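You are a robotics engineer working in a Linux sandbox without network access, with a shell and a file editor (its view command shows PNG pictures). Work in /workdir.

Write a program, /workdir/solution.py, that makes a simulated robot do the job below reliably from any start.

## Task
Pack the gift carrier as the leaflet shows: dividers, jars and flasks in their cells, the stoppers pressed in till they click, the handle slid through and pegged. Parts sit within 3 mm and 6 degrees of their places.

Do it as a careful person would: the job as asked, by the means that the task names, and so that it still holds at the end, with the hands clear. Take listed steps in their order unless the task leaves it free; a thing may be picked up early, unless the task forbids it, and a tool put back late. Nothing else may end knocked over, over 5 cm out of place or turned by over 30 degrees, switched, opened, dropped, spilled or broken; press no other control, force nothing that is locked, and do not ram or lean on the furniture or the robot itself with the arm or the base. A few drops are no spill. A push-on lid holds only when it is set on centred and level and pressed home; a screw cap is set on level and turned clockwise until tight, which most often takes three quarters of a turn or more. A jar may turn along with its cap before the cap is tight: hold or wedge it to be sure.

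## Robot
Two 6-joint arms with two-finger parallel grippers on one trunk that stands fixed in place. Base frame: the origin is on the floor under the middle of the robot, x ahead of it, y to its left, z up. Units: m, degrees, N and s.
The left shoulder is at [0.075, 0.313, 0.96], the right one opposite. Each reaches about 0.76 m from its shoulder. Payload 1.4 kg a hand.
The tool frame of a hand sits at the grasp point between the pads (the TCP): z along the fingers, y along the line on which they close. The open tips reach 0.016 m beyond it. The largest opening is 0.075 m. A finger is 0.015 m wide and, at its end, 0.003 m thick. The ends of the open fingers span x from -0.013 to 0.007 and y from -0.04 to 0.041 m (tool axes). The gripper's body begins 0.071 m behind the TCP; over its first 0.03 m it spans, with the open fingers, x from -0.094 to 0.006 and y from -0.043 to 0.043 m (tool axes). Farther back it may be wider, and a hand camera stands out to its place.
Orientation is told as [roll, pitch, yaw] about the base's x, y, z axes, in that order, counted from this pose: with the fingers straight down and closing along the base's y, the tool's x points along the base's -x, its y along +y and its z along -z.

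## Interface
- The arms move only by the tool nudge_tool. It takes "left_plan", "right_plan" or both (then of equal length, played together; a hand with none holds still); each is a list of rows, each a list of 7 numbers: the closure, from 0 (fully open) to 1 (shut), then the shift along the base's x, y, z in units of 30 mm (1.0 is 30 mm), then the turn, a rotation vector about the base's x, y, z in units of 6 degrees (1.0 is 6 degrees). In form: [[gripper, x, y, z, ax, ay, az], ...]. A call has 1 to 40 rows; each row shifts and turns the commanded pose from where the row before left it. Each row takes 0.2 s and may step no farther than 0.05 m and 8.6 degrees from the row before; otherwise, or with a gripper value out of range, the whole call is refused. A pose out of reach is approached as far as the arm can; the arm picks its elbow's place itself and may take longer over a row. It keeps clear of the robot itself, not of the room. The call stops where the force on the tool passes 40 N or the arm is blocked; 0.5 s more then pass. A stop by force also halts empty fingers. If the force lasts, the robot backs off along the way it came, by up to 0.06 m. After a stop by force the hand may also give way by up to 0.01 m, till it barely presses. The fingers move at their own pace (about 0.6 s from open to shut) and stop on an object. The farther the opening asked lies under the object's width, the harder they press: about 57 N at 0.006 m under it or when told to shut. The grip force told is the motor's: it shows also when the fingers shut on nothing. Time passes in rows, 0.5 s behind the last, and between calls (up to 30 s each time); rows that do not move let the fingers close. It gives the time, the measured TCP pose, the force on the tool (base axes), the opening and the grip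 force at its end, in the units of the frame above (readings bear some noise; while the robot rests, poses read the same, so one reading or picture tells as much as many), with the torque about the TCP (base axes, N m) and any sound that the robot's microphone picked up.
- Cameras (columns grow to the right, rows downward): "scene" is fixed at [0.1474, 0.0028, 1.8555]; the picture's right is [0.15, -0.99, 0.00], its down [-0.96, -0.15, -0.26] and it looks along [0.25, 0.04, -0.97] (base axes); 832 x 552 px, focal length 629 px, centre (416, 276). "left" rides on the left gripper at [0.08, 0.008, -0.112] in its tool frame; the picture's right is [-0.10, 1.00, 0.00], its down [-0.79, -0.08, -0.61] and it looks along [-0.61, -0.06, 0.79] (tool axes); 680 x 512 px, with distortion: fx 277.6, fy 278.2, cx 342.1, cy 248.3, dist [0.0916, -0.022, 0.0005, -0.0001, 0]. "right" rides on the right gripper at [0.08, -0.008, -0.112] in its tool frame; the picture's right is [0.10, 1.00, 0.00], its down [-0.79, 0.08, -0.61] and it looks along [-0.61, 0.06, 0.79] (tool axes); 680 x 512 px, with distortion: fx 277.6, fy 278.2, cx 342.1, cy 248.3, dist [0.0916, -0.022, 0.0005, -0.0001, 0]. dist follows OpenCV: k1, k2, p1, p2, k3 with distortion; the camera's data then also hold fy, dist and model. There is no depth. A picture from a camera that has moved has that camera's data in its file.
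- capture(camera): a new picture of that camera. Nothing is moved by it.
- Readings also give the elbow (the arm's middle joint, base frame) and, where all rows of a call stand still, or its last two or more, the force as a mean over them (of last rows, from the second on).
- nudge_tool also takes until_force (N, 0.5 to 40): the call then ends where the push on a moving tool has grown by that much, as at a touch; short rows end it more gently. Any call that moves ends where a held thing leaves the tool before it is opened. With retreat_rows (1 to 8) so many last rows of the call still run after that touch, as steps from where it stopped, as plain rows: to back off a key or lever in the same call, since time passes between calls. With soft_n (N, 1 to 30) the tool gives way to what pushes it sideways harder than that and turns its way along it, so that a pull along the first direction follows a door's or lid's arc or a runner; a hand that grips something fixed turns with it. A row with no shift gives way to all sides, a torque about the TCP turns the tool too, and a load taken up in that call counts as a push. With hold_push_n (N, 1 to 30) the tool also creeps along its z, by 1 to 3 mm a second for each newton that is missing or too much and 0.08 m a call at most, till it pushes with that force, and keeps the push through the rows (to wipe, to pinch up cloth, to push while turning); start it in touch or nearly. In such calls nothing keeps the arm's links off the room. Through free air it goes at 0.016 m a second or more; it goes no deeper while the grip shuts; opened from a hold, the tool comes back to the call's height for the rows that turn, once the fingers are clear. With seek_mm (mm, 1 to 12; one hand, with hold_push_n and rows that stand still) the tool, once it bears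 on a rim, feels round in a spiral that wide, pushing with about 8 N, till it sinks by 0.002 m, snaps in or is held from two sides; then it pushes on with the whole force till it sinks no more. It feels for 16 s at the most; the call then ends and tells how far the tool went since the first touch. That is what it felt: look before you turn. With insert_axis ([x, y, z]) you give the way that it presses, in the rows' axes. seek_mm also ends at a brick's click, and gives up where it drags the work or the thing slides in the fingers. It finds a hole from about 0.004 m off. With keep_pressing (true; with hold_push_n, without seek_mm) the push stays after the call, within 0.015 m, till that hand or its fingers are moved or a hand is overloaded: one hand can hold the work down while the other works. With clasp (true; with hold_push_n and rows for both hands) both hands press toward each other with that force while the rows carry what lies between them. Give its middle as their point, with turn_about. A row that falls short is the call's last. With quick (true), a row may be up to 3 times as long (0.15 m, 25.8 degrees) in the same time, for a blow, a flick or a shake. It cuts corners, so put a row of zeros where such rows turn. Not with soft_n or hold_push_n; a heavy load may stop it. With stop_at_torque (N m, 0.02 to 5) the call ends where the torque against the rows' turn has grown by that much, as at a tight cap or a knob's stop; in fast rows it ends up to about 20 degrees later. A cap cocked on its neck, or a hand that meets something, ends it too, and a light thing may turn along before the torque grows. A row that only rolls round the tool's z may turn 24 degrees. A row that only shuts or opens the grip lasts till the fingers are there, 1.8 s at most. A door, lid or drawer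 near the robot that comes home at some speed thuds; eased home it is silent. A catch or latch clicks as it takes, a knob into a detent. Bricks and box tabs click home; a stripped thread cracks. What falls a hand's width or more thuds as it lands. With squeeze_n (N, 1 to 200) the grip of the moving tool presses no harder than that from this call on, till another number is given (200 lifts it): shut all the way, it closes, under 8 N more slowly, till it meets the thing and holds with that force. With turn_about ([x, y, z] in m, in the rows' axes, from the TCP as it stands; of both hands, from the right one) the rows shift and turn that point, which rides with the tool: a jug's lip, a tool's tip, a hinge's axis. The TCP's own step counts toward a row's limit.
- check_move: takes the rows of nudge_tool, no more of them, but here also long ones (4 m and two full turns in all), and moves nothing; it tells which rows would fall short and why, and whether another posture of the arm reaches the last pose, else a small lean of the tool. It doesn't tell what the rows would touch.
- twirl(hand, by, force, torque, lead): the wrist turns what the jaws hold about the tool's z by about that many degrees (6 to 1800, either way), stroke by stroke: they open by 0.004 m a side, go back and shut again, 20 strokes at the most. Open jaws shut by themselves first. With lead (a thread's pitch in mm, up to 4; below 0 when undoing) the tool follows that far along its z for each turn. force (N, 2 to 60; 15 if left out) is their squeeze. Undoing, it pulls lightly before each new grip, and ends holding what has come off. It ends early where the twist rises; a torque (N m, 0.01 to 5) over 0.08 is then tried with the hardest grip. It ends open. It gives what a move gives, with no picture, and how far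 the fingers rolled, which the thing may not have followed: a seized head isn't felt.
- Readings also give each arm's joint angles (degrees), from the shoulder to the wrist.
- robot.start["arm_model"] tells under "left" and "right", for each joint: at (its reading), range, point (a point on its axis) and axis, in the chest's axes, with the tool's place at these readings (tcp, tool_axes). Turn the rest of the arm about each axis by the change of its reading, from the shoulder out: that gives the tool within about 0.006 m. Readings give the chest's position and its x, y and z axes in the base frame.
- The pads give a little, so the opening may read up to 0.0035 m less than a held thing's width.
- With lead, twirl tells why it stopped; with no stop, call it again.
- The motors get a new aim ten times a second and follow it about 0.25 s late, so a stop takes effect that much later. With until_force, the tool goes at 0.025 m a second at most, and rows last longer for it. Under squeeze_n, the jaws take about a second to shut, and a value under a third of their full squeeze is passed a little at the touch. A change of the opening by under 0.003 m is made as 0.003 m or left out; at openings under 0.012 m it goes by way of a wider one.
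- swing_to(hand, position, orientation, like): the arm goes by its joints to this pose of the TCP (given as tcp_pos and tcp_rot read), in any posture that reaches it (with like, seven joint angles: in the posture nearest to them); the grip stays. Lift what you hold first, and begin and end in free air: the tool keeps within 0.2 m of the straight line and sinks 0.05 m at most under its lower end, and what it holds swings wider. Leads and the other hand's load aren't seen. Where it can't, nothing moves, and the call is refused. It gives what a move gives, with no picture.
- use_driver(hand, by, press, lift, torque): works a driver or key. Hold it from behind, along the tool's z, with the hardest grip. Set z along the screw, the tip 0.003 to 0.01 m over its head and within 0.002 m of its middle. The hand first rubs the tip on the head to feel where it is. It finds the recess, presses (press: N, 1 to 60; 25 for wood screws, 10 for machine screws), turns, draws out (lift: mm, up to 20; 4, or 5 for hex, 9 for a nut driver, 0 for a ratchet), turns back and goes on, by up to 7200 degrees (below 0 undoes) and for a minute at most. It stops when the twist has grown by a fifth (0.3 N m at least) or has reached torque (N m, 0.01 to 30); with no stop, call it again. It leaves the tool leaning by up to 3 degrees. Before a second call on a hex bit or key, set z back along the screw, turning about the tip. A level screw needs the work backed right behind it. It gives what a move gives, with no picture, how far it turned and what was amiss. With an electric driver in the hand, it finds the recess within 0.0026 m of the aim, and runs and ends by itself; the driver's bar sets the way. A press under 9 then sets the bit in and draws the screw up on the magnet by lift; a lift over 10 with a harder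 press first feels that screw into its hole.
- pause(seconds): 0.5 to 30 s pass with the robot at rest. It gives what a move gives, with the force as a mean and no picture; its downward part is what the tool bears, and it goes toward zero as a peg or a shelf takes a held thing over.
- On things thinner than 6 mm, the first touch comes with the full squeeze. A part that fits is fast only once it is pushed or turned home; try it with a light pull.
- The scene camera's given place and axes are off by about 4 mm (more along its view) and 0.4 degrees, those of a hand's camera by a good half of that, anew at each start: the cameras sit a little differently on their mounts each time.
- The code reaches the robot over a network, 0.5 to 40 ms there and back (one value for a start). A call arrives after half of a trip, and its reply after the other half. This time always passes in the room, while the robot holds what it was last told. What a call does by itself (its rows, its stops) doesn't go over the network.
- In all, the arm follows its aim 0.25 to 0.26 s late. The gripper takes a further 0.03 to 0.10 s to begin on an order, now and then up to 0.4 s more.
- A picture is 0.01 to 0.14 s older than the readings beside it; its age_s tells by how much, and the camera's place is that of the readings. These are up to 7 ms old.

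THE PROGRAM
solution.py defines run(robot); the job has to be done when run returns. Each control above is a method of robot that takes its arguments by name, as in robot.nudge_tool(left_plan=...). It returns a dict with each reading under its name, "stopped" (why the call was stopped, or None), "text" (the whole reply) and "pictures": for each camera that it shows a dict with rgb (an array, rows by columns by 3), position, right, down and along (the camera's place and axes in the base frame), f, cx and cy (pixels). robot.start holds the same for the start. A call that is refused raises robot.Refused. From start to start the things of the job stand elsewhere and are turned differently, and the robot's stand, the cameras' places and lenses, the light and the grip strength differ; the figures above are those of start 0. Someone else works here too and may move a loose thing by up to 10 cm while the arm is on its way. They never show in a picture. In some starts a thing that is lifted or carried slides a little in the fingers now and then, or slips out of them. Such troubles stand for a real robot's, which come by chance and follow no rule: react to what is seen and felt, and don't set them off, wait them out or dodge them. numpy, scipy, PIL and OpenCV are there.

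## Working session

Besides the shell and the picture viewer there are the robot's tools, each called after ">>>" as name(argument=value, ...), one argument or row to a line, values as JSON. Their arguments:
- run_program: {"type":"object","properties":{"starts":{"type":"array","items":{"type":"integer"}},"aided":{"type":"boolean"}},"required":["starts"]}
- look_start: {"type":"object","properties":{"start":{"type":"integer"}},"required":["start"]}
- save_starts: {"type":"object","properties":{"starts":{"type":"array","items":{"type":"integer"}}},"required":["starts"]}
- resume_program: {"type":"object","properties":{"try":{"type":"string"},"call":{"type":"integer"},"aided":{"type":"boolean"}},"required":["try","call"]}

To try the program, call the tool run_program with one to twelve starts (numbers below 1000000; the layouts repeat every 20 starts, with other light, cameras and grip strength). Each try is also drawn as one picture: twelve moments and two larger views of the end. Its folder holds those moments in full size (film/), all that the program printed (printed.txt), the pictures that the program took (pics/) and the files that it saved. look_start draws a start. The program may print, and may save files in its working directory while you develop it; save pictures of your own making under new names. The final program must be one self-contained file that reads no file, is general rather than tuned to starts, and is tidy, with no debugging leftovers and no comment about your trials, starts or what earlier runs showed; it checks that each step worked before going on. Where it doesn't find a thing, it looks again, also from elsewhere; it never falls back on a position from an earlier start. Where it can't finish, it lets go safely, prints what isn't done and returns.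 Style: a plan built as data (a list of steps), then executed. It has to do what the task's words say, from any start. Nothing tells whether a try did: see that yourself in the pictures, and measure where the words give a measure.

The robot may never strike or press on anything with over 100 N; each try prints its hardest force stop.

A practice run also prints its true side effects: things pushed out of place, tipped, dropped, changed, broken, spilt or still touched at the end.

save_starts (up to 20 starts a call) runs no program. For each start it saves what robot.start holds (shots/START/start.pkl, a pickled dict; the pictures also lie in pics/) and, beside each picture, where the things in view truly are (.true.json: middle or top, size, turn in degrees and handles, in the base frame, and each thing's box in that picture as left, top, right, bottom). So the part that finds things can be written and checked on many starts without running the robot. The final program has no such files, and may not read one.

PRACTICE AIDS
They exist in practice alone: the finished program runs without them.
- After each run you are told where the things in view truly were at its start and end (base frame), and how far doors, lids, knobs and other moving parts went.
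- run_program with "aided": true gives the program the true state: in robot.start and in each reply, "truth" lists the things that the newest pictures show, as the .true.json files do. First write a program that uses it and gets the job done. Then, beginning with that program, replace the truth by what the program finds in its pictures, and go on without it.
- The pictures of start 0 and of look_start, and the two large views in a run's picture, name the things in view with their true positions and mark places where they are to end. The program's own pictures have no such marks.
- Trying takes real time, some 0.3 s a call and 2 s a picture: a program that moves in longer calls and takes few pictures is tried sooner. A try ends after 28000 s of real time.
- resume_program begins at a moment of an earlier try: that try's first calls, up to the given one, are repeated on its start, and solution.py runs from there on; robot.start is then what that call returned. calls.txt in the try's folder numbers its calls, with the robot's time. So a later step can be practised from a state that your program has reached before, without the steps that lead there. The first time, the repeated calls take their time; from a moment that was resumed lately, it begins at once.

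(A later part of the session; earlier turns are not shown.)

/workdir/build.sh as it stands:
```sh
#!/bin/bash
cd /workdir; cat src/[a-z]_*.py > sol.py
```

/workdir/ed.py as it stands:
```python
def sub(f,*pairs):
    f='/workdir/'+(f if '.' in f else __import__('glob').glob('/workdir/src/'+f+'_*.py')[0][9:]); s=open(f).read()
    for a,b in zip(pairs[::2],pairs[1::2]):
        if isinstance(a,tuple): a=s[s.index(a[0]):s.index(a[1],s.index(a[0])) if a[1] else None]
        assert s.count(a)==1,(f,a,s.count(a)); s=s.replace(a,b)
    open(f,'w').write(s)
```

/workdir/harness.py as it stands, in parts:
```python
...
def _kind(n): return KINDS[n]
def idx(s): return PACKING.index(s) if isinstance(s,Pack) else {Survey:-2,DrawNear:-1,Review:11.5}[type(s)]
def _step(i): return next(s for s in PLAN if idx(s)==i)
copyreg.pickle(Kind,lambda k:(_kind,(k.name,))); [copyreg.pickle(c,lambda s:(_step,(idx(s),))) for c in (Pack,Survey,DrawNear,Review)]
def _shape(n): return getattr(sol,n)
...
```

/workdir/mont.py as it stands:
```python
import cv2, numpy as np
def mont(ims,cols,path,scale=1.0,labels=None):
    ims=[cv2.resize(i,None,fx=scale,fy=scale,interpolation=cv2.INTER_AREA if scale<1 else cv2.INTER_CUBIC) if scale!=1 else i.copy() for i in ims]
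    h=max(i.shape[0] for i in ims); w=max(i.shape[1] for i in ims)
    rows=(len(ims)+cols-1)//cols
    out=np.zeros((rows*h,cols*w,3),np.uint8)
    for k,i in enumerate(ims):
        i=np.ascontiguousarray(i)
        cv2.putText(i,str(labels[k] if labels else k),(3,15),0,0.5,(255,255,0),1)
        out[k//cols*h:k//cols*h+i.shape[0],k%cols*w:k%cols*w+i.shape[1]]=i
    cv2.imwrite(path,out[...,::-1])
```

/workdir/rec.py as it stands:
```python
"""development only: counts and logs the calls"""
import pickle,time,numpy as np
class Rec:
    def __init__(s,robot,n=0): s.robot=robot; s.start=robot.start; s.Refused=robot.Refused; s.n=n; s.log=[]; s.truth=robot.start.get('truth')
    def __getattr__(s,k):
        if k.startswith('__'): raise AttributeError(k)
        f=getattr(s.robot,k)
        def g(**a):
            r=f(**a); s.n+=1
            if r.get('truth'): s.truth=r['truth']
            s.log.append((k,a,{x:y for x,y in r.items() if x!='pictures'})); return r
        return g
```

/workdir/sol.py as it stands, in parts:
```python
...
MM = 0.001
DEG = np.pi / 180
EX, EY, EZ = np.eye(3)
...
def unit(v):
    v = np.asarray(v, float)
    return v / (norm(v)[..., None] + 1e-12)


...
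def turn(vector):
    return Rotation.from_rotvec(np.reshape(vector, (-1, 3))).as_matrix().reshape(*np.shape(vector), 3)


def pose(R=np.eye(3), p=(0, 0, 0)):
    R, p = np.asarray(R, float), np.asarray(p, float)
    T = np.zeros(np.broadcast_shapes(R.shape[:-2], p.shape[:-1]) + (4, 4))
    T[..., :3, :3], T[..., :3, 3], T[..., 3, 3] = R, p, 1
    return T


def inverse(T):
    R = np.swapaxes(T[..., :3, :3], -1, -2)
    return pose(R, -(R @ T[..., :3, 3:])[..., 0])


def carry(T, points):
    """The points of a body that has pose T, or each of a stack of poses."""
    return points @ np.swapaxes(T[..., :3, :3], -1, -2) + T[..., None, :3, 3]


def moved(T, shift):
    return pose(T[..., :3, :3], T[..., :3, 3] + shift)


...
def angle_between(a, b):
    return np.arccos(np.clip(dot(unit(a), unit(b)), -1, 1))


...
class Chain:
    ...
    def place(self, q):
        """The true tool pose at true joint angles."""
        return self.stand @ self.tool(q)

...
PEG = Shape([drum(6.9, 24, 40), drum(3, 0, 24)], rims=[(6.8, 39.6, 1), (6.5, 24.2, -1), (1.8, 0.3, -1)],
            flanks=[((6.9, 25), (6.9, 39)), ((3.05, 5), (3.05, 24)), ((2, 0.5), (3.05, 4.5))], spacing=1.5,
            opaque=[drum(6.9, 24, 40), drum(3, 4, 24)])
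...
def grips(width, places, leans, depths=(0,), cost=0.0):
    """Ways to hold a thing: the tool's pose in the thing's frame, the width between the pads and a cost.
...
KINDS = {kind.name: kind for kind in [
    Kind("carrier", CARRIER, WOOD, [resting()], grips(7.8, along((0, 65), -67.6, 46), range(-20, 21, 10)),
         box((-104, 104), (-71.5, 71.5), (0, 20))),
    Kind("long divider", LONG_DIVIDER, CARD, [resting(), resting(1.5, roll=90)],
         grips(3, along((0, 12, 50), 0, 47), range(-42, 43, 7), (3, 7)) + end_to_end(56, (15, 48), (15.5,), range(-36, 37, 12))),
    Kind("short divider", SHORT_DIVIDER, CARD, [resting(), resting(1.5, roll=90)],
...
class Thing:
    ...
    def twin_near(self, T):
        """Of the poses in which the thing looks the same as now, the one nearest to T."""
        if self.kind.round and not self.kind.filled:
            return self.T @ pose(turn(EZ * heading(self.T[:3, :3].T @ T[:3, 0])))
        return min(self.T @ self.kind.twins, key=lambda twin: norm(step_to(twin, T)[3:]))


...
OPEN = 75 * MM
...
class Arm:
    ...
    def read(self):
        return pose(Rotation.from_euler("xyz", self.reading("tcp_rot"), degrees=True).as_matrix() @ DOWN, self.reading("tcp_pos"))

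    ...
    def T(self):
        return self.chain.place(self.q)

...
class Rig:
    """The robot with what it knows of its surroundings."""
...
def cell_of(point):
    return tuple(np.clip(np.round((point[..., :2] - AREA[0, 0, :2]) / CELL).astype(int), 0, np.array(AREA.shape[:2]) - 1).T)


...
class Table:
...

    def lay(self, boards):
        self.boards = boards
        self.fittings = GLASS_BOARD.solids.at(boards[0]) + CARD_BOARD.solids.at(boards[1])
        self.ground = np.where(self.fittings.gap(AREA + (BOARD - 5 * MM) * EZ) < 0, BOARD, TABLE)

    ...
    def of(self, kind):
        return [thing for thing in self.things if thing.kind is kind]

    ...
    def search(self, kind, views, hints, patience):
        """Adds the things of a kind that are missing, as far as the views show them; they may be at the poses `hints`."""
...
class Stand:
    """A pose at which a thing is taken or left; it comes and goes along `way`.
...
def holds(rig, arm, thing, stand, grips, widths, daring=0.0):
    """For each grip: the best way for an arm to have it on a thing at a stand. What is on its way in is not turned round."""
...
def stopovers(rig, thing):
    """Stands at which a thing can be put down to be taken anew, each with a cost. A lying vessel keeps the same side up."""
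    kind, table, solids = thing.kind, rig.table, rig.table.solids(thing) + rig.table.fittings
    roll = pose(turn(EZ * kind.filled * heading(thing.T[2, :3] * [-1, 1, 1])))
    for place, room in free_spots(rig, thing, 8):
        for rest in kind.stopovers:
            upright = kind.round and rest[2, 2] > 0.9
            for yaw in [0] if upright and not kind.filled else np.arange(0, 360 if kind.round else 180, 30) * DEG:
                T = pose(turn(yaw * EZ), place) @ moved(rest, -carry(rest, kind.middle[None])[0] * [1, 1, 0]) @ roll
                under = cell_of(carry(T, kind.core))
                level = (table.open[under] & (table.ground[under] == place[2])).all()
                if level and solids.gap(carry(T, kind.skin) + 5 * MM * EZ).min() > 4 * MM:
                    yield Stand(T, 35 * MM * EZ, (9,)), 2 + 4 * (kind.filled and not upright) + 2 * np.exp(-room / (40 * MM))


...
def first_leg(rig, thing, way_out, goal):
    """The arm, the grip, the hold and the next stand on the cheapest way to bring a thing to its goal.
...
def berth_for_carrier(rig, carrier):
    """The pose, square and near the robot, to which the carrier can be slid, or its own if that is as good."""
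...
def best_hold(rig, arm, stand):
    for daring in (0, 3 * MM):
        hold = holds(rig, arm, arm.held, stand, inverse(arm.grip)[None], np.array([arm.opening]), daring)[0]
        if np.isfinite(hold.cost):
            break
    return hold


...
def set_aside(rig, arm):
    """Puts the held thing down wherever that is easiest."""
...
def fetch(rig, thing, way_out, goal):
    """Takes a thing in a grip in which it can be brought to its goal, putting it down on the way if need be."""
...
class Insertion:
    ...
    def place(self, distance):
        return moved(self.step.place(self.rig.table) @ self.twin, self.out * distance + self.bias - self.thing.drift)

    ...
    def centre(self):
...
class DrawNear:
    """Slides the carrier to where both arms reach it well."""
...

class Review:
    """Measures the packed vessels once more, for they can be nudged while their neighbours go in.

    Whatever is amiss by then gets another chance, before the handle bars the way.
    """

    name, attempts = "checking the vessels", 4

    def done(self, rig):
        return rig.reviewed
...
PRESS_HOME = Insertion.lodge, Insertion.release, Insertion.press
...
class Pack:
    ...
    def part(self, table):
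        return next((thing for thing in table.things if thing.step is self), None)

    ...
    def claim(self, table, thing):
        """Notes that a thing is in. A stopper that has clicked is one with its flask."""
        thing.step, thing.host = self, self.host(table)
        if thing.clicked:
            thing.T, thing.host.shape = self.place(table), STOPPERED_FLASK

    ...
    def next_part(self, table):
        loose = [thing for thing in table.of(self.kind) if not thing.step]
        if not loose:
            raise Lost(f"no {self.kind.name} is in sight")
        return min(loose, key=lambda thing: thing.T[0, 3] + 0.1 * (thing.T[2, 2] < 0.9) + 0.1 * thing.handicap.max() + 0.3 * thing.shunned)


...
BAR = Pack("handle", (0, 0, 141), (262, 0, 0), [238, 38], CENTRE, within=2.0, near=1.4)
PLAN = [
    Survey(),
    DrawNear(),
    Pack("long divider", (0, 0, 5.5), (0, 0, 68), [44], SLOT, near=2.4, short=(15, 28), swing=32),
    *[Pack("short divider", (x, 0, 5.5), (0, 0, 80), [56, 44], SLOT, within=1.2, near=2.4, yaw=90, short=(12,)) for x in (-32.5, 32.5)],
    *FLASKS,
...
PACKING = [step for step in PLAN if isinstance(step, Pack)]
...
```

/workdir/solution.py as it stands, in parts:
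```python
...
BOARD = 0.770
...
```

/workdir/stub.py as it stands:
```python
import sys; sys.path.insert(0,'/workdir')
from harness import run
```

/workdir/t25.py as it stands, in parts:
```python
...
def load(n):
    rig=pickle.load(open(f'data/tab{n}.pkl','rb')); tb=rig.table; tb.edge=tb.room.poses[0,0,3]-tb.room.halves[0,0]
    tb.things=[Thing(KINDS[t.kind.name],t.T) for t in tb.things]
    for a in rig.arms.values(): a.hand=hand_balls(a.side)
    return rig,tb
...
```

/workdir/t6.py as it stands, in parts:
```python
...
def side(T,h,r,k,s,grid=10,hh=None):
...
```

View /workdir/v/x1.jpg

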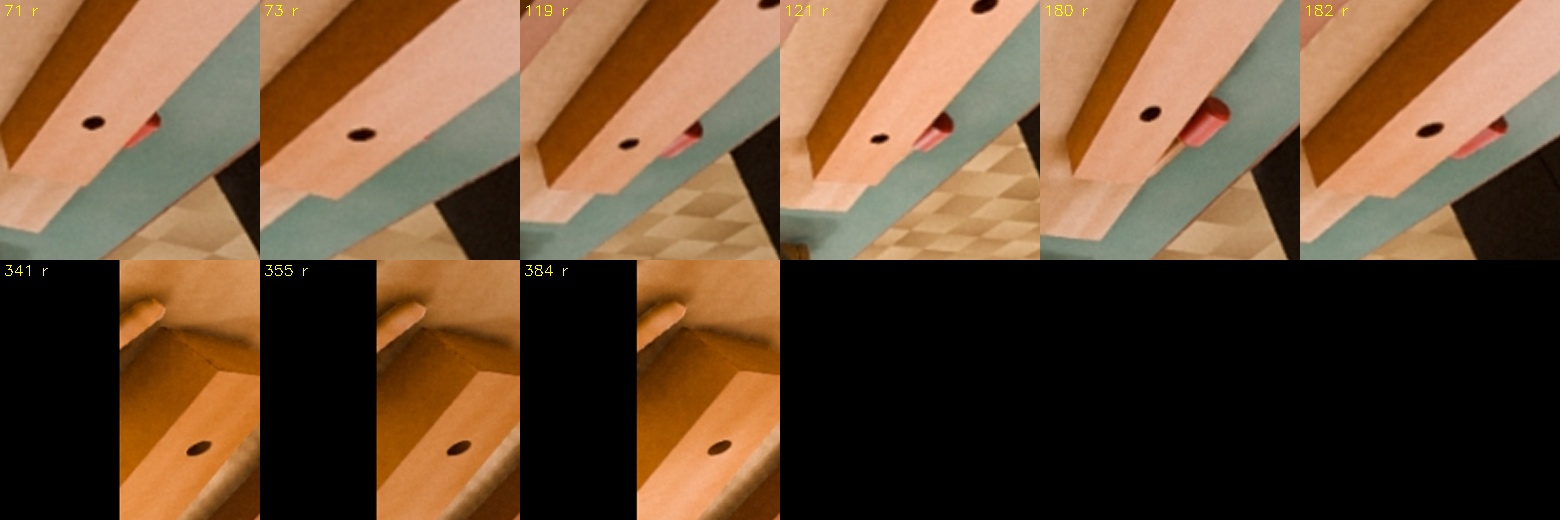

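View /workdir/v/x2.jpg

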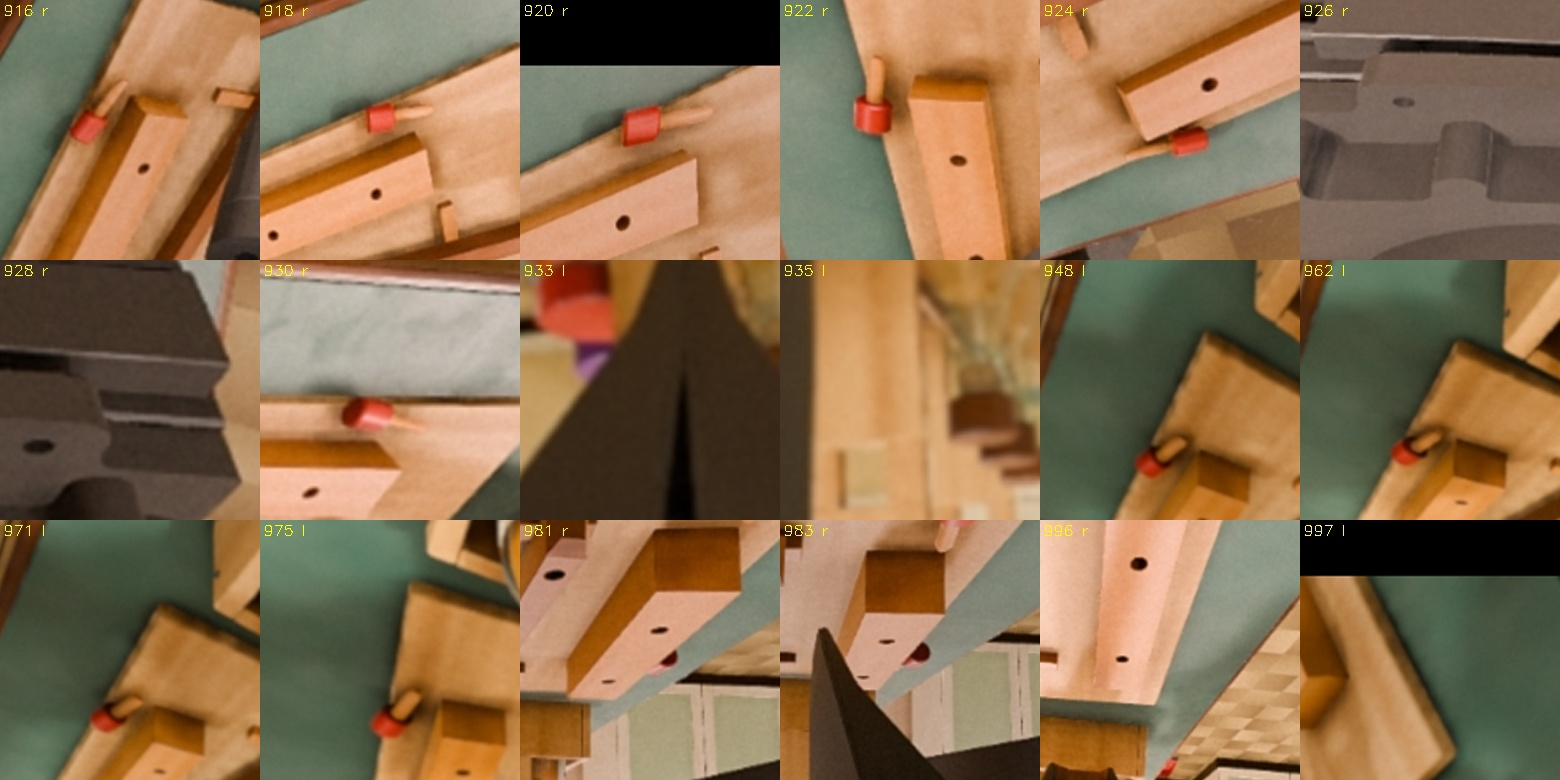

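```bash
cd /workdir && python - <<'EOF'
from ed import sub
sub('j', '''    def lay(self, boards):
''', '''    def ways_off(self, T):
        """The directions in which a round thing at pose T would roll off the table."""
        across = unit(np.cross(EZ, T[:3, 2]))
        return [way for way in (across, -across) if abs(T[2, 2]) < 0.5 and not self.near[cell_of(T[:3, 3] + 0.2 * way)]]

    def lay(self, boards):
''')
sub('k', '''                    yield Stand(T, 35 * MM * EZ, (9,)), 2 + 4 * (kind.filled and not upright) + 2 * np.exp(-room / (40 * MM))
''', '''                    risky = kind.filled and not upright or kind.shape is PEG and bool(table.ways_off(T))
                    yield Stand(T, 35 * MM * EZ, (9,)), 2 + 4 * risky + 2 * np.exp(-room / (40 * MM))
''')
sub('n', '''class Review:
''', '''class Secure:
    """Moves a peg away from the brink of its board, for it can roll off the table as other things are taken from there."""

    name, attempts = "moving the pegs from the brink", 3

    def at_brink(self, table):
        pegs = [peg for peg in table.of(KINDS["peg"]) if not peg.step and not peg.shunned]
        return next((peg for peg in pegs for way in table.ways_off(peg.T)
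                     if table.ground[cell_of(peg.middle + 30 * MM * way)] < table.ground[cell_of(peg.middle)]), None)

    def done(self, rig):
        return rig.table and not self.at_brink(rig.table)

    def ready(self, rig):
        return rig.table and not rig.holder and not BAR.part(rig.table)

    def perform(self, rig):
        peg, rise = self.at_brink(rig.table), 40 * MM * EZ
        set_aside(rig, fetch(rig, peg, rise, Stand(moved(peg.T, rise), 1 * MM * EZ)))


class Review:
''', '''    DrawNear(),
''', '''    DrawNear(),
    Secure(),
''')
EOF
./build.sh; sed -i 's/{Survey:-2,DrawNear:-1,Review:11.5}/{Survey:-2,DrawNear:-1,Secure:-0.5,Review:11.5}/; s/for c in (Pack,Survey,DrawNear,Review)/for c in (Pack,Survey,DrawNear,Secure,Review)/' harness.py; cat t105.py
```

```text
import sys,importlib
mod=sys.argv[1]; sys.modules['sol']=importlib.import_module(mod)
from dev import *
import harness,sol
for n in map(int,sys.argv[2:]):
    _,V,X=calibrated(n,'cal'); rig=Rig(type('R',(),dict(start=pickle.load(open('shots/%d/start.pkl'%n,'rb'))))); tb=rig.table=pickle.load(open('data/tb%d.pkl'%n,'rb')); out=[]; t0=time.time()
    for a in rig.arms.values(): a.held=None
    for t in tb.things: t.handicap=np.zeros((2,len(t.kind.grips)))
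    if hasattr(sol,'read_label'): [read_label(rig,t,V,0) for t in tb.things]
    c=tb.carrier; c.T=c.twin_near(pose(turn(-90*DEG*EZ))); b=berth_for_carrier(rig,c)
    if b is not None: c.T=b
    for k,s in enumerate(PACKING[:12]):
        t=s.next_part(tb)
        if s.kind.filled:
            goal=Stand(s.place(tb),c.T[:3,:3]@s.way); txt='%s%4.0f'%(s.kind.name[:2],heading(c.T[:3,:3].T@t.T[:3,0])/DEG) if t.T[2,2]>.9 else s.kind.name[:2]+' lie'
            for leg in range(4):
                try: arm,grip,hold,stand=first_leg(rig,t,40*MM*EZ,goal)
                except NoWay:
                    txt+=' NOWAY'; t=s.next_part(tb); continue
                h2=holds(rig,arm,t,stand,t.kind.grips[grip][None],t.kind.widths[grip][None],.003)[0]
                txt+=' %s%s%.1f+%.1f'%(arm.side[0],'b' if t.kind.widths[grip]>.05 else '',hold.cost,h2.cost); t.T=h2.T
                if stand is goal: break
                if t.T[2,2]<.9: txt+='L'
            out.append(txt)
        t.T=s.place(tb); t.clicked=s.ending is PRESS_HOME; s.claim(tb,t)
    print('%2d'%n,' | '.join(out),'%.0fs'%(time.time()-t0),flush=True)
```

```bash
cd /workdir && cat > t111.py <<'EOF'
import sys
from dev import *
import harness,sol
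for n in map(int,sys.argv[1:]):
    rig=Rig(type('R',(),dict(start=pickle.load(open('shots/%d/start.pkl'%n,'rb'))))); tb=rig.table=pickle.load(open('data/tb%d.pkl'%n,'rb')); t0=time.time()
    for a in rig.arms.values(): a.held=None
    for t in tb.things: t.handicap=np.zeros((2,len(t.kind.grips)))
    c=tb.carrier; c.T=c.twin_near(pose(turn(-90*DEG*EZ))); b=berth_for_carrier(rig,c)
    if b is not None: c.T=b
    txt='%2d edge %.0f end %.0f'%(n,tb.edge*1e3,tb.end*1e3)
    for p in tb.of(KINDS['peg']):
        ds=[next((d for d in range(0,200,3) if tb.ground[cell_of(p.middle+d*MM*w)]<tb.ground[cell_of(p.middle)]),-1) for w in tb.ways_off(p.T)]
        txt+=' | peg %s %s'%((p.middle*1e3).round(),ds)
    print(txt,flush=True); S=PLAN[2]; movedp=[]
    for _ in range(3):
        p=S.at_brink(tb)
        if not p: break
        rise=40*MM*EZ; goal=Stand(moved(p.T,rise),1*MM*EZ)
        try: arm,grip,hold,stand=first_leg(rig,p,rise,goal)
        except NoWay: print('    NOWAY'); continue
        arm.held=p; arm.grip=inverse(p.kind.grips[grip]); p.T=moved(hold.T,rise); rig.reply=dict(rig.reply); rig.reply[arm.side+'_opening']=p.kind.widths[grip]
        st=[(toll+best_hold(rig,arm,s).cost,s) for s,toll in stopovers(rig,p)]; cost,s=min(st,key=lambda e:e[0]); h=best_hold(rig,arm,s)
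        print('    take',arm.side,'w %.0f cost %.1f play %.1f direct'%(p.kind.widths[grip]*1e3,hold.cost,hold.play*1e3),stand is goal,'tilt %.0f'%(angle_between((hold.T@p.kind.grips[grip])[:3,2],-EZ)/DEG),'-> cost %.1f'%cost,(s.T[:3,3]*1e3).round(),'axis',s.T[:3,2].round(1),len(tb.ways_off(s.T)),flush=True)
        p.T=h.T; arm.held=None; rig.reply[arm.side+'_opening']=OPEN; movedp.append(p)
    if movedp:
        for k,s in enumerate(PACKING):
            t=s.next_part(tb)
            if k in (0,1,2,12,13,14):
                goal=Stand(s.place(tb),c.T[:3,:3]@s.way,short=s.short,swing=s.swing); txt='    %d%s'%(k,'*'*(t in movedp))
                for leg in range(3):
                    try: arm,grip,hold,stand=first_leg(rig,t,40*MM*EZ,goal)
                    except NoWay: txt+=' NOWAY'; break
                    h2=holds(rig,arm,t,stand,t.kind.grips[grip][None],t.kind.widths[grip][None],.003)[0]; txt+=' %s%.1f+%.1f'%(arm.side[0],hold.cost,h2.cost); t.T=h2.T
                    if stand is goal: break
                print(txt,end='')
            t.T=s.place(tb); t.clicked=s.ending is PRESS_HOME; s.claim(tb,t)
        print('  %.0fs'%(time.time()-t0),flush=True)
EOF
export OMP_NUM_THREADS=1; (timeout 250 python t111.py 0 1 2 3 4 5 6 7 8 9 > o1.txt 2>&1 &) ; timeout 250 python t111.py 10 11 12 13 14 15 16 17 18 19 > o2.txt 2>&1; sleep 5; cat o1.txt o2.txt
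```

```text
 0 edge 303 end -489 | peg [ 365. -162.  777.] [15] | peg [ 395. -326.  777.] [33]
    take right w 14 cost 4.6 play 3.5 direct True tilt 28 -> cost 3.3 [ 404. -117.  777.] axis [-1.  0.  0.] 0
    0 r2.4+1.3    1 r0.7+0.6    2 r0.8+0.3    12 r5.3+2.3    13 r1.0+3.7    14* r1.1+2.5  3s
 1 edge 297 end -537 | peg [ 382. -232.  792.] [] | peg [ 418. -318.  777.] [69]
 2 edge 252 end -546 | peg [ 468. -385.  777.] [] | peg [ 312. -393.  777.] [21]
    take right w 14 cost 0.4 play 7.5 direct True tilt 0 -> cost 3.2 [ 377. -174.  777.] axis [-1.  0.  0.] 0
10 edge 210 end -546 | peg [ 318. -372.  777.] [51] | peg [ 318. -249.  777.] [66]
11 edge 258 end -627 | peg [ 335. -441.  777.] [36] | peg [ 374. -479.  778.] [63]
12 edge 249 end -534 | peg [ 307. -380.  778.] [30, 24] | peg [ 348. -394.  777.] [54]
    take right w 14 cost 0.3 play 7.5 direct True tilt 2 -> cost 3.3 [ 465. -458.  767.] axis [0. 1. 0.] 0
    0 r0.5+1.2    1 r0.3+0.2    2 r0.4+0.1    12 r0.4+0.9    13 r1.3+2.3    14* r1.0+2.9  2s
13 edge 255 end -438 | peg [ 336. -136.  792.] [] | peg [ 448. -282.  777.] [21]
    take right w 14 cost 0.3 play 7.5 direct True tilt 5 -> cost 3.3 [ 377. -263.  777.] axis [-0.9 -0.5  0. ] 0
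    0 r0.9+1.2    1 l0.6+0.8    2 r0.3+0.3    12 r1.4+3.1    13 l0.7+0.8    14* r1.2+2.7  2s
14 edge 294 end -582 | peg [ 403. -385.  777.] [] | peg [ 406. -259.  777.] [60]
15 edge 249 end -537 | peg [ 341. -372.  777.] [39] | peg [ 360. -231.  777.] [63]
16 edge 255 end -489 | peg [ 357. -339.  777.] [72] | peg [ 418. -332.  777.] [123]
17 edge 300 end -438 | peg [ 504. -249.  776.] [] | peg [ 397. -277.  776.] [42]
18 edge 252 end -486 | peg [ 446. -333.  778.] [] | peg [ 306. -280.  792.] []
19 edge 303 end -588 | peg [ 552. -399.  776.] [72] | peg [ 396. -365.  777.] []
```

```bash
cd /workdir && sleep 8; cat o1.txt; grep -h "peg" shots/17/pics/000_scene.true.json | head -3; python - <<'EOF'
import json
for n in (0,12,13,17):
    import glob
    f=glob.glob('/workdir/shots/%d/**/*scene*.true.json'%n,recursive=True)[0]; j=json.load(open(f)); j=j if isinstance(j,list) else j.get('things',j)
    print(n,[(u['name'],u.get('centre') or u.get('middle'),u.get('yaw')) for u in j if 'board' in u['name'] or 'peg' in u['name']])
EOF
```

```text
 0 edge 303 end -489 | peg [ 365. -162.  777.] [15] | peg [ 395. -326.  777.] [33]
    take right w 14 cost 4.6 play 3.5 direct True tilt 28 -> cost 3.3 [ 404. -117.  777.] axis [-1.  0.  0.] 0
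    0 r2.4+1.3    1 r0.7+0.6    2 r0.8+0.3    12 r5.3+2.3    13 r1.0+3.7    14* r1.1+2.5  3s
 1 edge 297 end -537 | peg [ 382. -232.  792.] [] | peg [ 418. -318.  777.] [69]
 2 edge 252 end -546 | peg [ 468. -385.  777.] [] | peg [ 312. -393.  777.] [21]
    take right w 14 cost 0.4 play 7.5 direct True tilt 0 -> cost 3.2 [ 377. -174.  777.] axis [-1.  0.  0.] 0
    0 r0.7+1.1    1 r0.3+0.2    2 r0.3+0.1    12 r0.4+1.0    13* r1.9+1.4 l1.3+2.4    14 r0.6+3.6  8s
 3 edge 207 end -537 | peg [ 450. -408.  776.] [36] | peg [ 392. -392.  778.] [57]
 4 edge 255 end -534 | peg [ 374. -451.  768.] [-1] | peg [ 369. -309.  778.] [66]
 5 edge 297 end -636 | peg [ 384. -459.  777.] [39] | peg [ 529. -444.  778.] [84]
 6 edge 258 end -489 | peg [ 365. -296.  778.] [51] | peg [ 335. -320.  777.] [30]
    take right w 14 cost 0.4 play 7.5 direct True tilt 2 -> cost 3.2 [ 473. -364.  767.] axis [ 0.5 -0.9  0. ] 0
    0 r0.8+1.2    1 r0.3+0.4    2 r0.4+0.1    12 r0.5+1.8    13 r1.5+0.3 l1.8+3.1    14* r0.7+3.0  8s
 7 edge 306 end -636 | peg [ 409. -428.  777.] [57] | peg [ 382. -486.  777.] [30]
    take right w 14 cost 0.5 play 7.5 direct True tilt 1 -> cost 7.2 [ 382. -533.  767.] axis [ 0.9 -0.5  0. ] 1
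    0 r1.8+1.2    1 r0.3+0.1    2 r0.5+0.1    12 r0.3+0.5    13* r0.9+4.5    14 r2.7+2.6  2s
 8 edge 300 end -534 | peg [ 545. -362.  776.] [] | peg [ 371. -342.  778.] [30]
    take right w 14 cost 0.5 play 7.5 direct True tilt 3 -> cost 3.2 [ 416. -137.  777.] axis [-0.9 -0.5  0. ] 0
{"time_s": 0.0, "things": [{"name": "gift carrier", "centre": [0.469, 0.138, 0.846], "size": [0.208, 0.143, 0.172], "yaw": -95.0, "tilt": 0, "foot_top_z": [0.76, 0.932], "box": [356, 167, 515, 354]}, {"name": "long card divider", "centre": [0.599, -0.143, 0.798], "size": [0.191, 0.003, 0.056], "yaw": -87.0, "tilt": 0, "foot_top_z": [0.77, 0.826], "box": [577, 283, 697, 377]}, {"name": "carrier handle", "centre": [0.45, -0.151, 0.787], "size": [0.268, 0.014, 0.018], "yaw": -87.0, "tilt": 0, "foot_top_z": [0.778, 0.796], "box": [496, 344, 659, 470]}, {"name": "small ajvar jar", "centre": [0.468, 0.332, 0.818], "size": [0.056, 0.056, 0.096], "yaw": -90.0, "tilt": 0, "foot_top_z": [0.77, 0.866], "box": [328, 163, 366, 223]}, {"name": "brandy flask", "centre": [0.598, 0.55, 0.827], "size": [0.056, 0.056, 0.115], "yaw": 123.0, "tilt": 0, "foot_top_z": [0.77, 0.885], "box": [302, 51, 335, 115]}, {"name": "small plum butter jar", "centre": [0.444, 0.625, 0.788], "size": [0.056, 0.056, 0.096], "yaw": 4.0, "tilt": 90, "foot_top_z": [0.75, 0.825], "box": [199, 97, 255, 147]}, {"name": "brandy flask", "centre": [0.564, 0.398, 0.827], "size": [0.056, 0.056, 0.115], "yaw": 90.0, "tilt": 0, "foot_top_z": [0.77, 0.885], "box": [345, 106, 379, 170]}, {"name": "small apricot jar", "centre": [0.468, 0.42, 0.818], "size": [0.056, 0.056, 0.096], "yaw": -90.0, "tilt": 0, "foot_top_z": [0.77, 0.866], "box": [292, 134, 330, 194]}, {"name": "brandy flask", "centre": [0.567, 0.314, 0.827], "size": [0.056, 0.056, 0.115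], "yaw": 12.0, "tilt": 0, "foot_top_z": [0.77, 0.885], "box": [381, 132, 415, 195]}, {"name": "short card divider", "centre": [0.549, -0.146, 0.798], "size": [0.126, 0.003, 0.056], "yaw": -87.0, "tilt": 0, "foot_top_z": [0.77, 0.826], "box": [575, 318, 658, 387]}, {"name": "handle peg", "centre": [0.401, -0.279, 0.777], "size": [0.014, 0.014, 0.04], "yaw": 21.0, "tilt": 90, "foot_top_z": [0.769, 0.785], "box": [611, 488, 642, 506]}, {"name": "short card divider", "centre": [0.502, -0.148, 0.798], "size": [0.126, 0.003, 0.056], "yaw": -87.0, "tilt": 0, "foot_top_z": [0.77, 0.826], "box": [557, 341, 639, 410]}, {"name": "handle peg", "centre": [0.509, -0.251, 0.777], "size": [0.014, 0.014, 0.04], "yaw": 148.0, "tilt": 90, "foot_top_z": [0.769, 0.785], "box": [645, 411, 662, 440]}, {"name": "flask stopper", "centre": [0.34, 0.501, 0.773], "size": [0.025, 0.025, 0.027], "yaw": -37.0, "tilt": 0, "foot_top_z": [0.76, 0.787], "box": [216, 186, 232, 205]}, {"name": "flask stopper", "centre": [0.523, 0.482, 0.783], "size": [0.025, 0.025, 0.027], "yaw": -167.0, "tilt": 0, "foot_top_z": [0.77, 0.797], "box": [307, 131, 320, 138]}, {"name": "flask stopper", "centre": [0.338, 0.353, 0.774], "size": [0.025, 0.025, 0.027], "yaw": 8.0, "tilt": 0, "foot_top_z": [0.76, 0.787], "box": [271, 238, 288, 256]}]}
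0 [('handle peg', [0.367, -0.162, 0.777], -9.0), ('handle peg', [0.397, -0.326, 0.777], 11.0)]
12 [('handle peg', [0.35, -0.397, 0.777], -11.0), ('handle peg', [0.309, -0.382, 0.777], -58.0)]
13 [('handle peg', [0.337, -0.135, 0.792], -85.0), ('handle peg', [0.449, -0.281, 0.777], -86.0)]
17 [('handle peg', [0.401, -0.279, 0.777], 21.0), ('handle peg', [0.509, -0.251, 0.777], 148.0)]
```

```bash
cd /workdir && python - <<'EOF'
from ed import sub
sub('j', ('''    def ways_off(self, T):
''', '''    def lay(self, boards):
'''), '''    def perils(self, kind, T):
        """For both ways that a thing lying at pose T can roll: whether a board's brink is close, and whether the table's is."""
        place, ways = carry(T, kind.centre[None])[0], np.outer([1, -1], unit(np.cross(EZ, T[:3, 2]))) * (abs(T[2, 2]) < 0.5)
        return np.c_[self.ground[cell_of(place + 25 * MM * ways)] < self.ground[cell_of(place)], ~self.near[cell_of(place + 0.2 * ways)]]

''')
sub('k', '''                    risky = kind.filled and not upright or kind.shape is PEG and bool(table.ways_off(T))
                    yield Stand(T, 35 * MM * EZ, (9,)), 2 + 4 * risky + 2 * np.exp(-room / (40 * MM))
''', '''                    risk = 2 * table.perils(kind, T).sum() if kind.shape is PEG else 4 * (kind.filled and not upright)
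                    yield Stand(T, 35 * MM * EZ, (9,)), 2 + risk + 2 * np.exp(-room / (40 * MM))
''')
sub('n', '''        return next((peg for peg in pegs for way in table.ways_off(peg.T)
                     if table.ground[cell_of(peg.middle + 30 * MM * way)] < table.ground[cell_of(peg.middle)]), None)
''', '''        return next((peg for peg in pegs if table.perils(peg.kind, peg.T).all(axis=1).any()), None)
''')
EOF
./build.sh; grep -n -A8 "def perils" sol.py
sed -i 's/for w in tb.ways_off(p.T)\]/for w in np.outer([1,-1],unit(np.cross(EZ,p.T[:3,2])))]/; s/len(tb.ways_off(s.T))/tb.perils(p.kind,s.T).ravel()*1/' t111.py
export OMP_NUM_THREADS=1; (timeout 100 python t111.py 0 1 2 3 4 5 6 7 8 9 > o1.txt 2>&1 &) ; timeout 100 python t111.py 10 11 12 13 14 15 16 17 18 19 > o2.txt 2>&1; sleep 15; cat o1.txt o2.txt | grep -B1 -A1 take; cat o1.txt o2.txt | grep -c edge
```

```text
1472:    def perils(self, kind, T):
1473-        """For both ways that a thing lying at pose T can roll: whether a board's brink is close, and whether the table's is."""
1474-        place, ways = carry(T, kind.centre[None])[0], np.outer([1, -1], unit(np.cross(EZ, T[:3, 2]))) * (abs(T[2, 2]) < 0.5)
1475-        return np.c_[self.ground[cell_of(place + 25 * MM * ways)] < self.ground[cell_of(place)], ~self.near[cell_of(place + 0.2 * ways)]]
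1476-
1477-    def lay(self, boards):
1478-        self.boards = boards
1479-        self.fittings = GLASS_BOARD.solids.at(boards[0]) + CARD_BOARD.solids.at(boards[1])
1480-        self.ground = np.where(self.fittings.gap(AREA + (BOARD - 5 * MM) * EZ) < 0, BOARD, TABLE)
 0 edge 303 end -489 | peg [ 365. -162.  777.] [-1, 15] | peg [ 395. -326.  777.] [-1, 33]
    take right w 14 cost 4.6 play 3.5 direct True tilt 28 -> cost 3.3 [ 404. -117.  777.] axis [-1.  0.  0.] [0 0 0 0]
    0 r2.4+1.3    1 r0.7+0.6    2 r0.8+0.3    12 r5.3+2.3    13 r1.0+3.7    14* r1.1+2.5  3s
--
 2 edge 252 end -546 | peg [ 468. -385.  777.] [192, 57] | peg [ 312. -393.  777.] [21, -1]
    take right w 14 cost 0.4 play 7.5 direct True tilt 0 -> cost 3.2 [ 377. -174.  777.] axis [-1.  0.  0.] [0 0 0 0]
    0 r0.7+1.1    1 r0.3+0.2    2 r0.3+0.1    12 r0.4+1.0    13* r1.9+1.4 l1.3+2.4    14 r0.6+3.6  8s
--
 5 edge 297 end -636 | peg [ 384. -459.  777.] [-1, 39] | peg [ 529. -444.  778.] [84, 186]
    take right w 14 cost 0.3 play 7.5 direct True tilt 2 -> cost 3.2 [ 394. -250.  777.] axis [0.9 0.5 0. ] [0 0 0 0]
    0 r2.4+1.1    1 r0.4+0.1    2 r0.7+0.1    12 r0.3+0.5    13* r0.4+4.5    14 r2.9+3.3  2s
--
 7 edge 306 end -636 | peg [ 409. -428.  777.] [-1, 57] | peg [ 382. -486.  777.] [36, 30]
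    take right w 14 cost 0.5 play 7.5 direct True tilt 1 -> cost 5.2 [ 382. -533.  767.] axis [ 0.9 -0.5  0. ] [0 0 0 1]
    0 r1.8+1.2    1 r0.3+0.1    2 r0.5+0.1    12 r0.3+0.5    13* r0.9+4.5    14 r2.7+2.6  2s
--
 9 edge 258 end -540 | peg [ 459. -362.  777.] [123, 90] | peg [ 322. -378.  778.] [36, 15]
    take right w 14 cost 0.3 play 7.5 direct True tilt 0 -> cost 3.2 [ 319. -144.  777.] axis [1. 0. 0.] [0 0 0 0]
    0 r0.7+1.2    1 r0.3+0.2    2 r0.3+0.2    12 r0.4+1.3    13* r1.2+3.7    14 r0.7+2.7  3s
--
11 edge 258 end -627 | peg [ 335. -441.  777.] [60, 36] | peg [ 374. -479.  778.] [63, 63]
    take right w 14 cost 0.5 play 7.5 direct True tilt 14 -> cost 2.7 [548. -71. 767.] axis [-0.9 -0.5  0. ] [0 0 0 0]
    0 r1.2+0.8    1 r0.3+0.1    2 r0.4+0.1    12 r0.3+0.6    13 r1.0+3.7    14* r1.3+2.5  3s
12 edge 249 end -534 | peg [ 307. -380.  778.] [30, 24] | peg [ 348. -394.  777.] [39, 54]
    take right w 14 cost 0.3 play 7.5 direct True tilt 2 -> cost 3.2 [ 475. -455.  767.] axis [-0.5  0.9  0. ] [0 0 0 0]
    0 r0.5+1.2    1 r0.3+0.2    2 r0.4+0.1    12 r0.4+0.9    13 r1.3+2.3    14* r1.4+2.5  3s
13 edge 255 end -438 | peg [ 336. -136.  792.] [42, -1] | peg [ 448. -282.  777.] [21, -1]
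    take right w 14 cost 0.3 play 7.5 direct True tilt 5 -> cost 3.3 [ 502. -353.  767.] axis [-0.5  0.9  0. ] [0 0 0 0]
    0 r0.9+1.2    1 l0.6+0.8    2 r0.3+0.3    12 r1.4+3.1    13 l0.7+0.8    14* r1.5+2.7  2s
--
15 edge 249 end -537 | peg [ 341. -372.  777.] [39, -1] | peg [ 360. -231.  777.] [-1, 63]
    take right w 14 cost 0.3 play 7.5 direct True tilt 1 -> cost 3.2 [ 350. -159.  777.] axis [-1.  0.  0.] [0 0 0 0]
    0 r0.7+1.2    1 r0.4+0.2    2 r0.4+0.2    12 r0.5+1.3    13* l2.6+5.2    14 r1.4+0.3 r1.1+2.5  13s
--
17 edge 300 end -438 | peg [ 504. -249.  776.] [183, 69] | peg [ 397. -277.  776.] [-1, 42]
    take right w 14 cost 0.6 play 7.5 direct True tilt 3 -> cost 3.4 [358. -48. 777.] axis [1. 0. 0.] [0 0 0 0]
    0 r2.4+1.3    1 l0.8+0.5    2 r0.7+0.4    12 r1.5+1.4    13* r2.7+4.0    14 r0.7+2.7  3s
18 edge 252 end -486 | peg [ 446. -333.  778.] [33, -1] | peg [ 306. -280.  792.] [75, -1]
    take right w 14 cost 0.4 play 7.5 direct True tilt 9 -> cost 4.9 [ 350. -108.  777.] axis [-1.  0.  0.] [0 0 0 0]
    0 r0.5+1.2    1 r0.4+0.3    2 r0.3+0.1    12 r0.5+1.9    13 r1.2+1.8    14* r2.4+3.6  3s
20
```

```bash
cd /workdir && cat > t112.py <<'EOF'
import glob,re,numpy as np
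out=[];tr=[]
for f in sorted(glob.glob('runs/0[456][0-9]_start*/dev.txt')):
    L=open(f).read().split('\n')
    if not any('STEP 0 ' in l for l in L): continue
    first=False
    for i,l in enumerate(L):
        if re.search(r'STEP 1[34] ',l): first=True
        if 'pick peg' in l and first:
            first=False; z=float(l.split(' at ')[1].split()[2]); up=float(l.split(' up ')[1].split()[0])
            m=re.search(r'fit peg \w+ (\S+) n\d+ d (\S+) (\S+)',L[i+1])
            if z<785 and abs(up)<.5 and m:
                lost='TROUBLE' in L[i+2]; out.append((99 if lost else np.hypot(float(m[2]),float(m[3])),f[5:18],L[i+2][13:60] if lost else ''))
d=np.array([o[0] for o in out]); print(len(d),np.percentile(d,[25,50,75,90]).round(1),[(t,int((d>t).sum())) for t in (3,5,8,12,16,20)]); print([(round(a,1),b,c) for a,b,c in out if a>8])
EOF
python t112.py; grep -l "peg is not where\|peg lies otherwise" runs/0[56]*/printed.txt
```

```text
130 [1.1 1.9 2.9 3.9] [(3, 32), (5, 7), (8, 1), (12, 1), (16, 1), (20, 1)]
[(99, '049_start114/', 'Lost the peg is not where it was best_fit<locat')]
runs/056_start134/printed.txt
runs/056_start137/printed.txt
runs/063_start200/printed.txt
runs/063_start202/printed.txt
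```

```bash
cd /workdir && python - <<'EOF'
from ed import sub
sub('j', '''        return np.c_[self.ground[cell_of(place + 25 * MM * ways)] < self.ground[cell_of(place)], ~self.near[cell_of(place + 0.2 * ways)]]
''','''        drops = self.ground[cell_of(place + 18 * MM * ways)] < place[2] - 12 * MM
        return np.c_[drops, ~self.near[cell_of(place + 200 * MM * ways)]]
''')
EOF
./build.sh; cat > t113.py <<'EOF'
from dev import *
import harness,sol
for n in range(20):
    tb=pickle.load(open('data/tb%d.pkl'%n,'rb')); txt='%2d'%n
    for p in tb.of(KINDS['peg']):
        h=carry(p.T,p.kind.centre[None])[0]
        if abs(p.T[2,2])<.5: txt+=' | z %.0f %s %s'%(h[2]*1e3,[next((d for d in range(0,200,1) if tb.ground[cell_of(h+d*MM*w)]<BOARD),-1) for w in np.outer([1,-1],unit(np.cross(EZ,p.T[:3,2])))],tb.perils(p.kind,p.T).ravel()*1)
    print(txt,'MOVE' if PLAN[2].at_brink(tb) else '')
EOF
OMP_NUM_THREADS=1 timeout 100 python t113.py; echo '{"troubles":5,"until":0}' > cfg.json; cp stub.py solution.py
```

```text
 0 | z 777 [-1, 11] [0 0 1 1] | z 777 [-1, 34] [0 0 0 1] MOVE
 1 | z 777 [-1, 68] [0 0 0 1] 
 2 | z 777 [171, 48] [0 0 0 1] | z 777 [21, -1] [0 1 0 0] 
 3 | z 777 [36, -1] [0 1 0 0] | z 777 [48, -1] [0 1 0 0] 
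 4 | z 767 [0, 0] [0 1 0 0] | z 777 [65, -1] [0 1 0 0] 
 5 | z 777 [-1, 23] [0 0 0 1] | z 777 [84, 188] [0 0 0 0] 
 6 | z 777 [55, -1] [0 0 0 0] | z 777 [-1, 33] [0 0 0 1] 
 7 | z 777 [-1, 59] [0 0 0 1] | z 777 [19, 21] [0 0 0 1] 
 8 | z 776 [90, 96] [0 0 0 0] | z 777 [-1, 26] [0 0 0 1] 
 9 | z 777 [119, 54] [0 0 0 0] | z 777 [53, 24] [0 1 0 1] 
10 | z 777 [49, -1] [0 1 0 0] | z 777 [61, -1] [0 1 0 0] 
11 | z 777 [52, 22] [0 0 0 1] | z 777 [0, 0] [1 0 0 1] 
12 | z 777 [21, 3] [0 1 1 1] | z 777 [0, 0] [1 0 0 1] MOVE
13 | z 777 [20, -1] [0 1 0 0] 
14 | z 777 [48, -1] [0 1 0 0] | z 777 [60, -1] [0 1 0 0] 
15 | z 777 [24, -1] [0 1 0 0] | z 777 [-1, 59] [0 0 0 1] 
16 | z 777 [70, 67] [0 0 0 1] | z 777 [149, 122] [0 0 0 1] 
17 | z 777 [189, 82] [0 0 0 0] | z 776 [-1, 12] [0 0 1 1] MOVE
18 | z 777 [24, -1] [0 1 0 0] 
19 | z 776 [84, 77] [0 0 0 0] | z 777 [173, 78] [0 0 0 0] 
```

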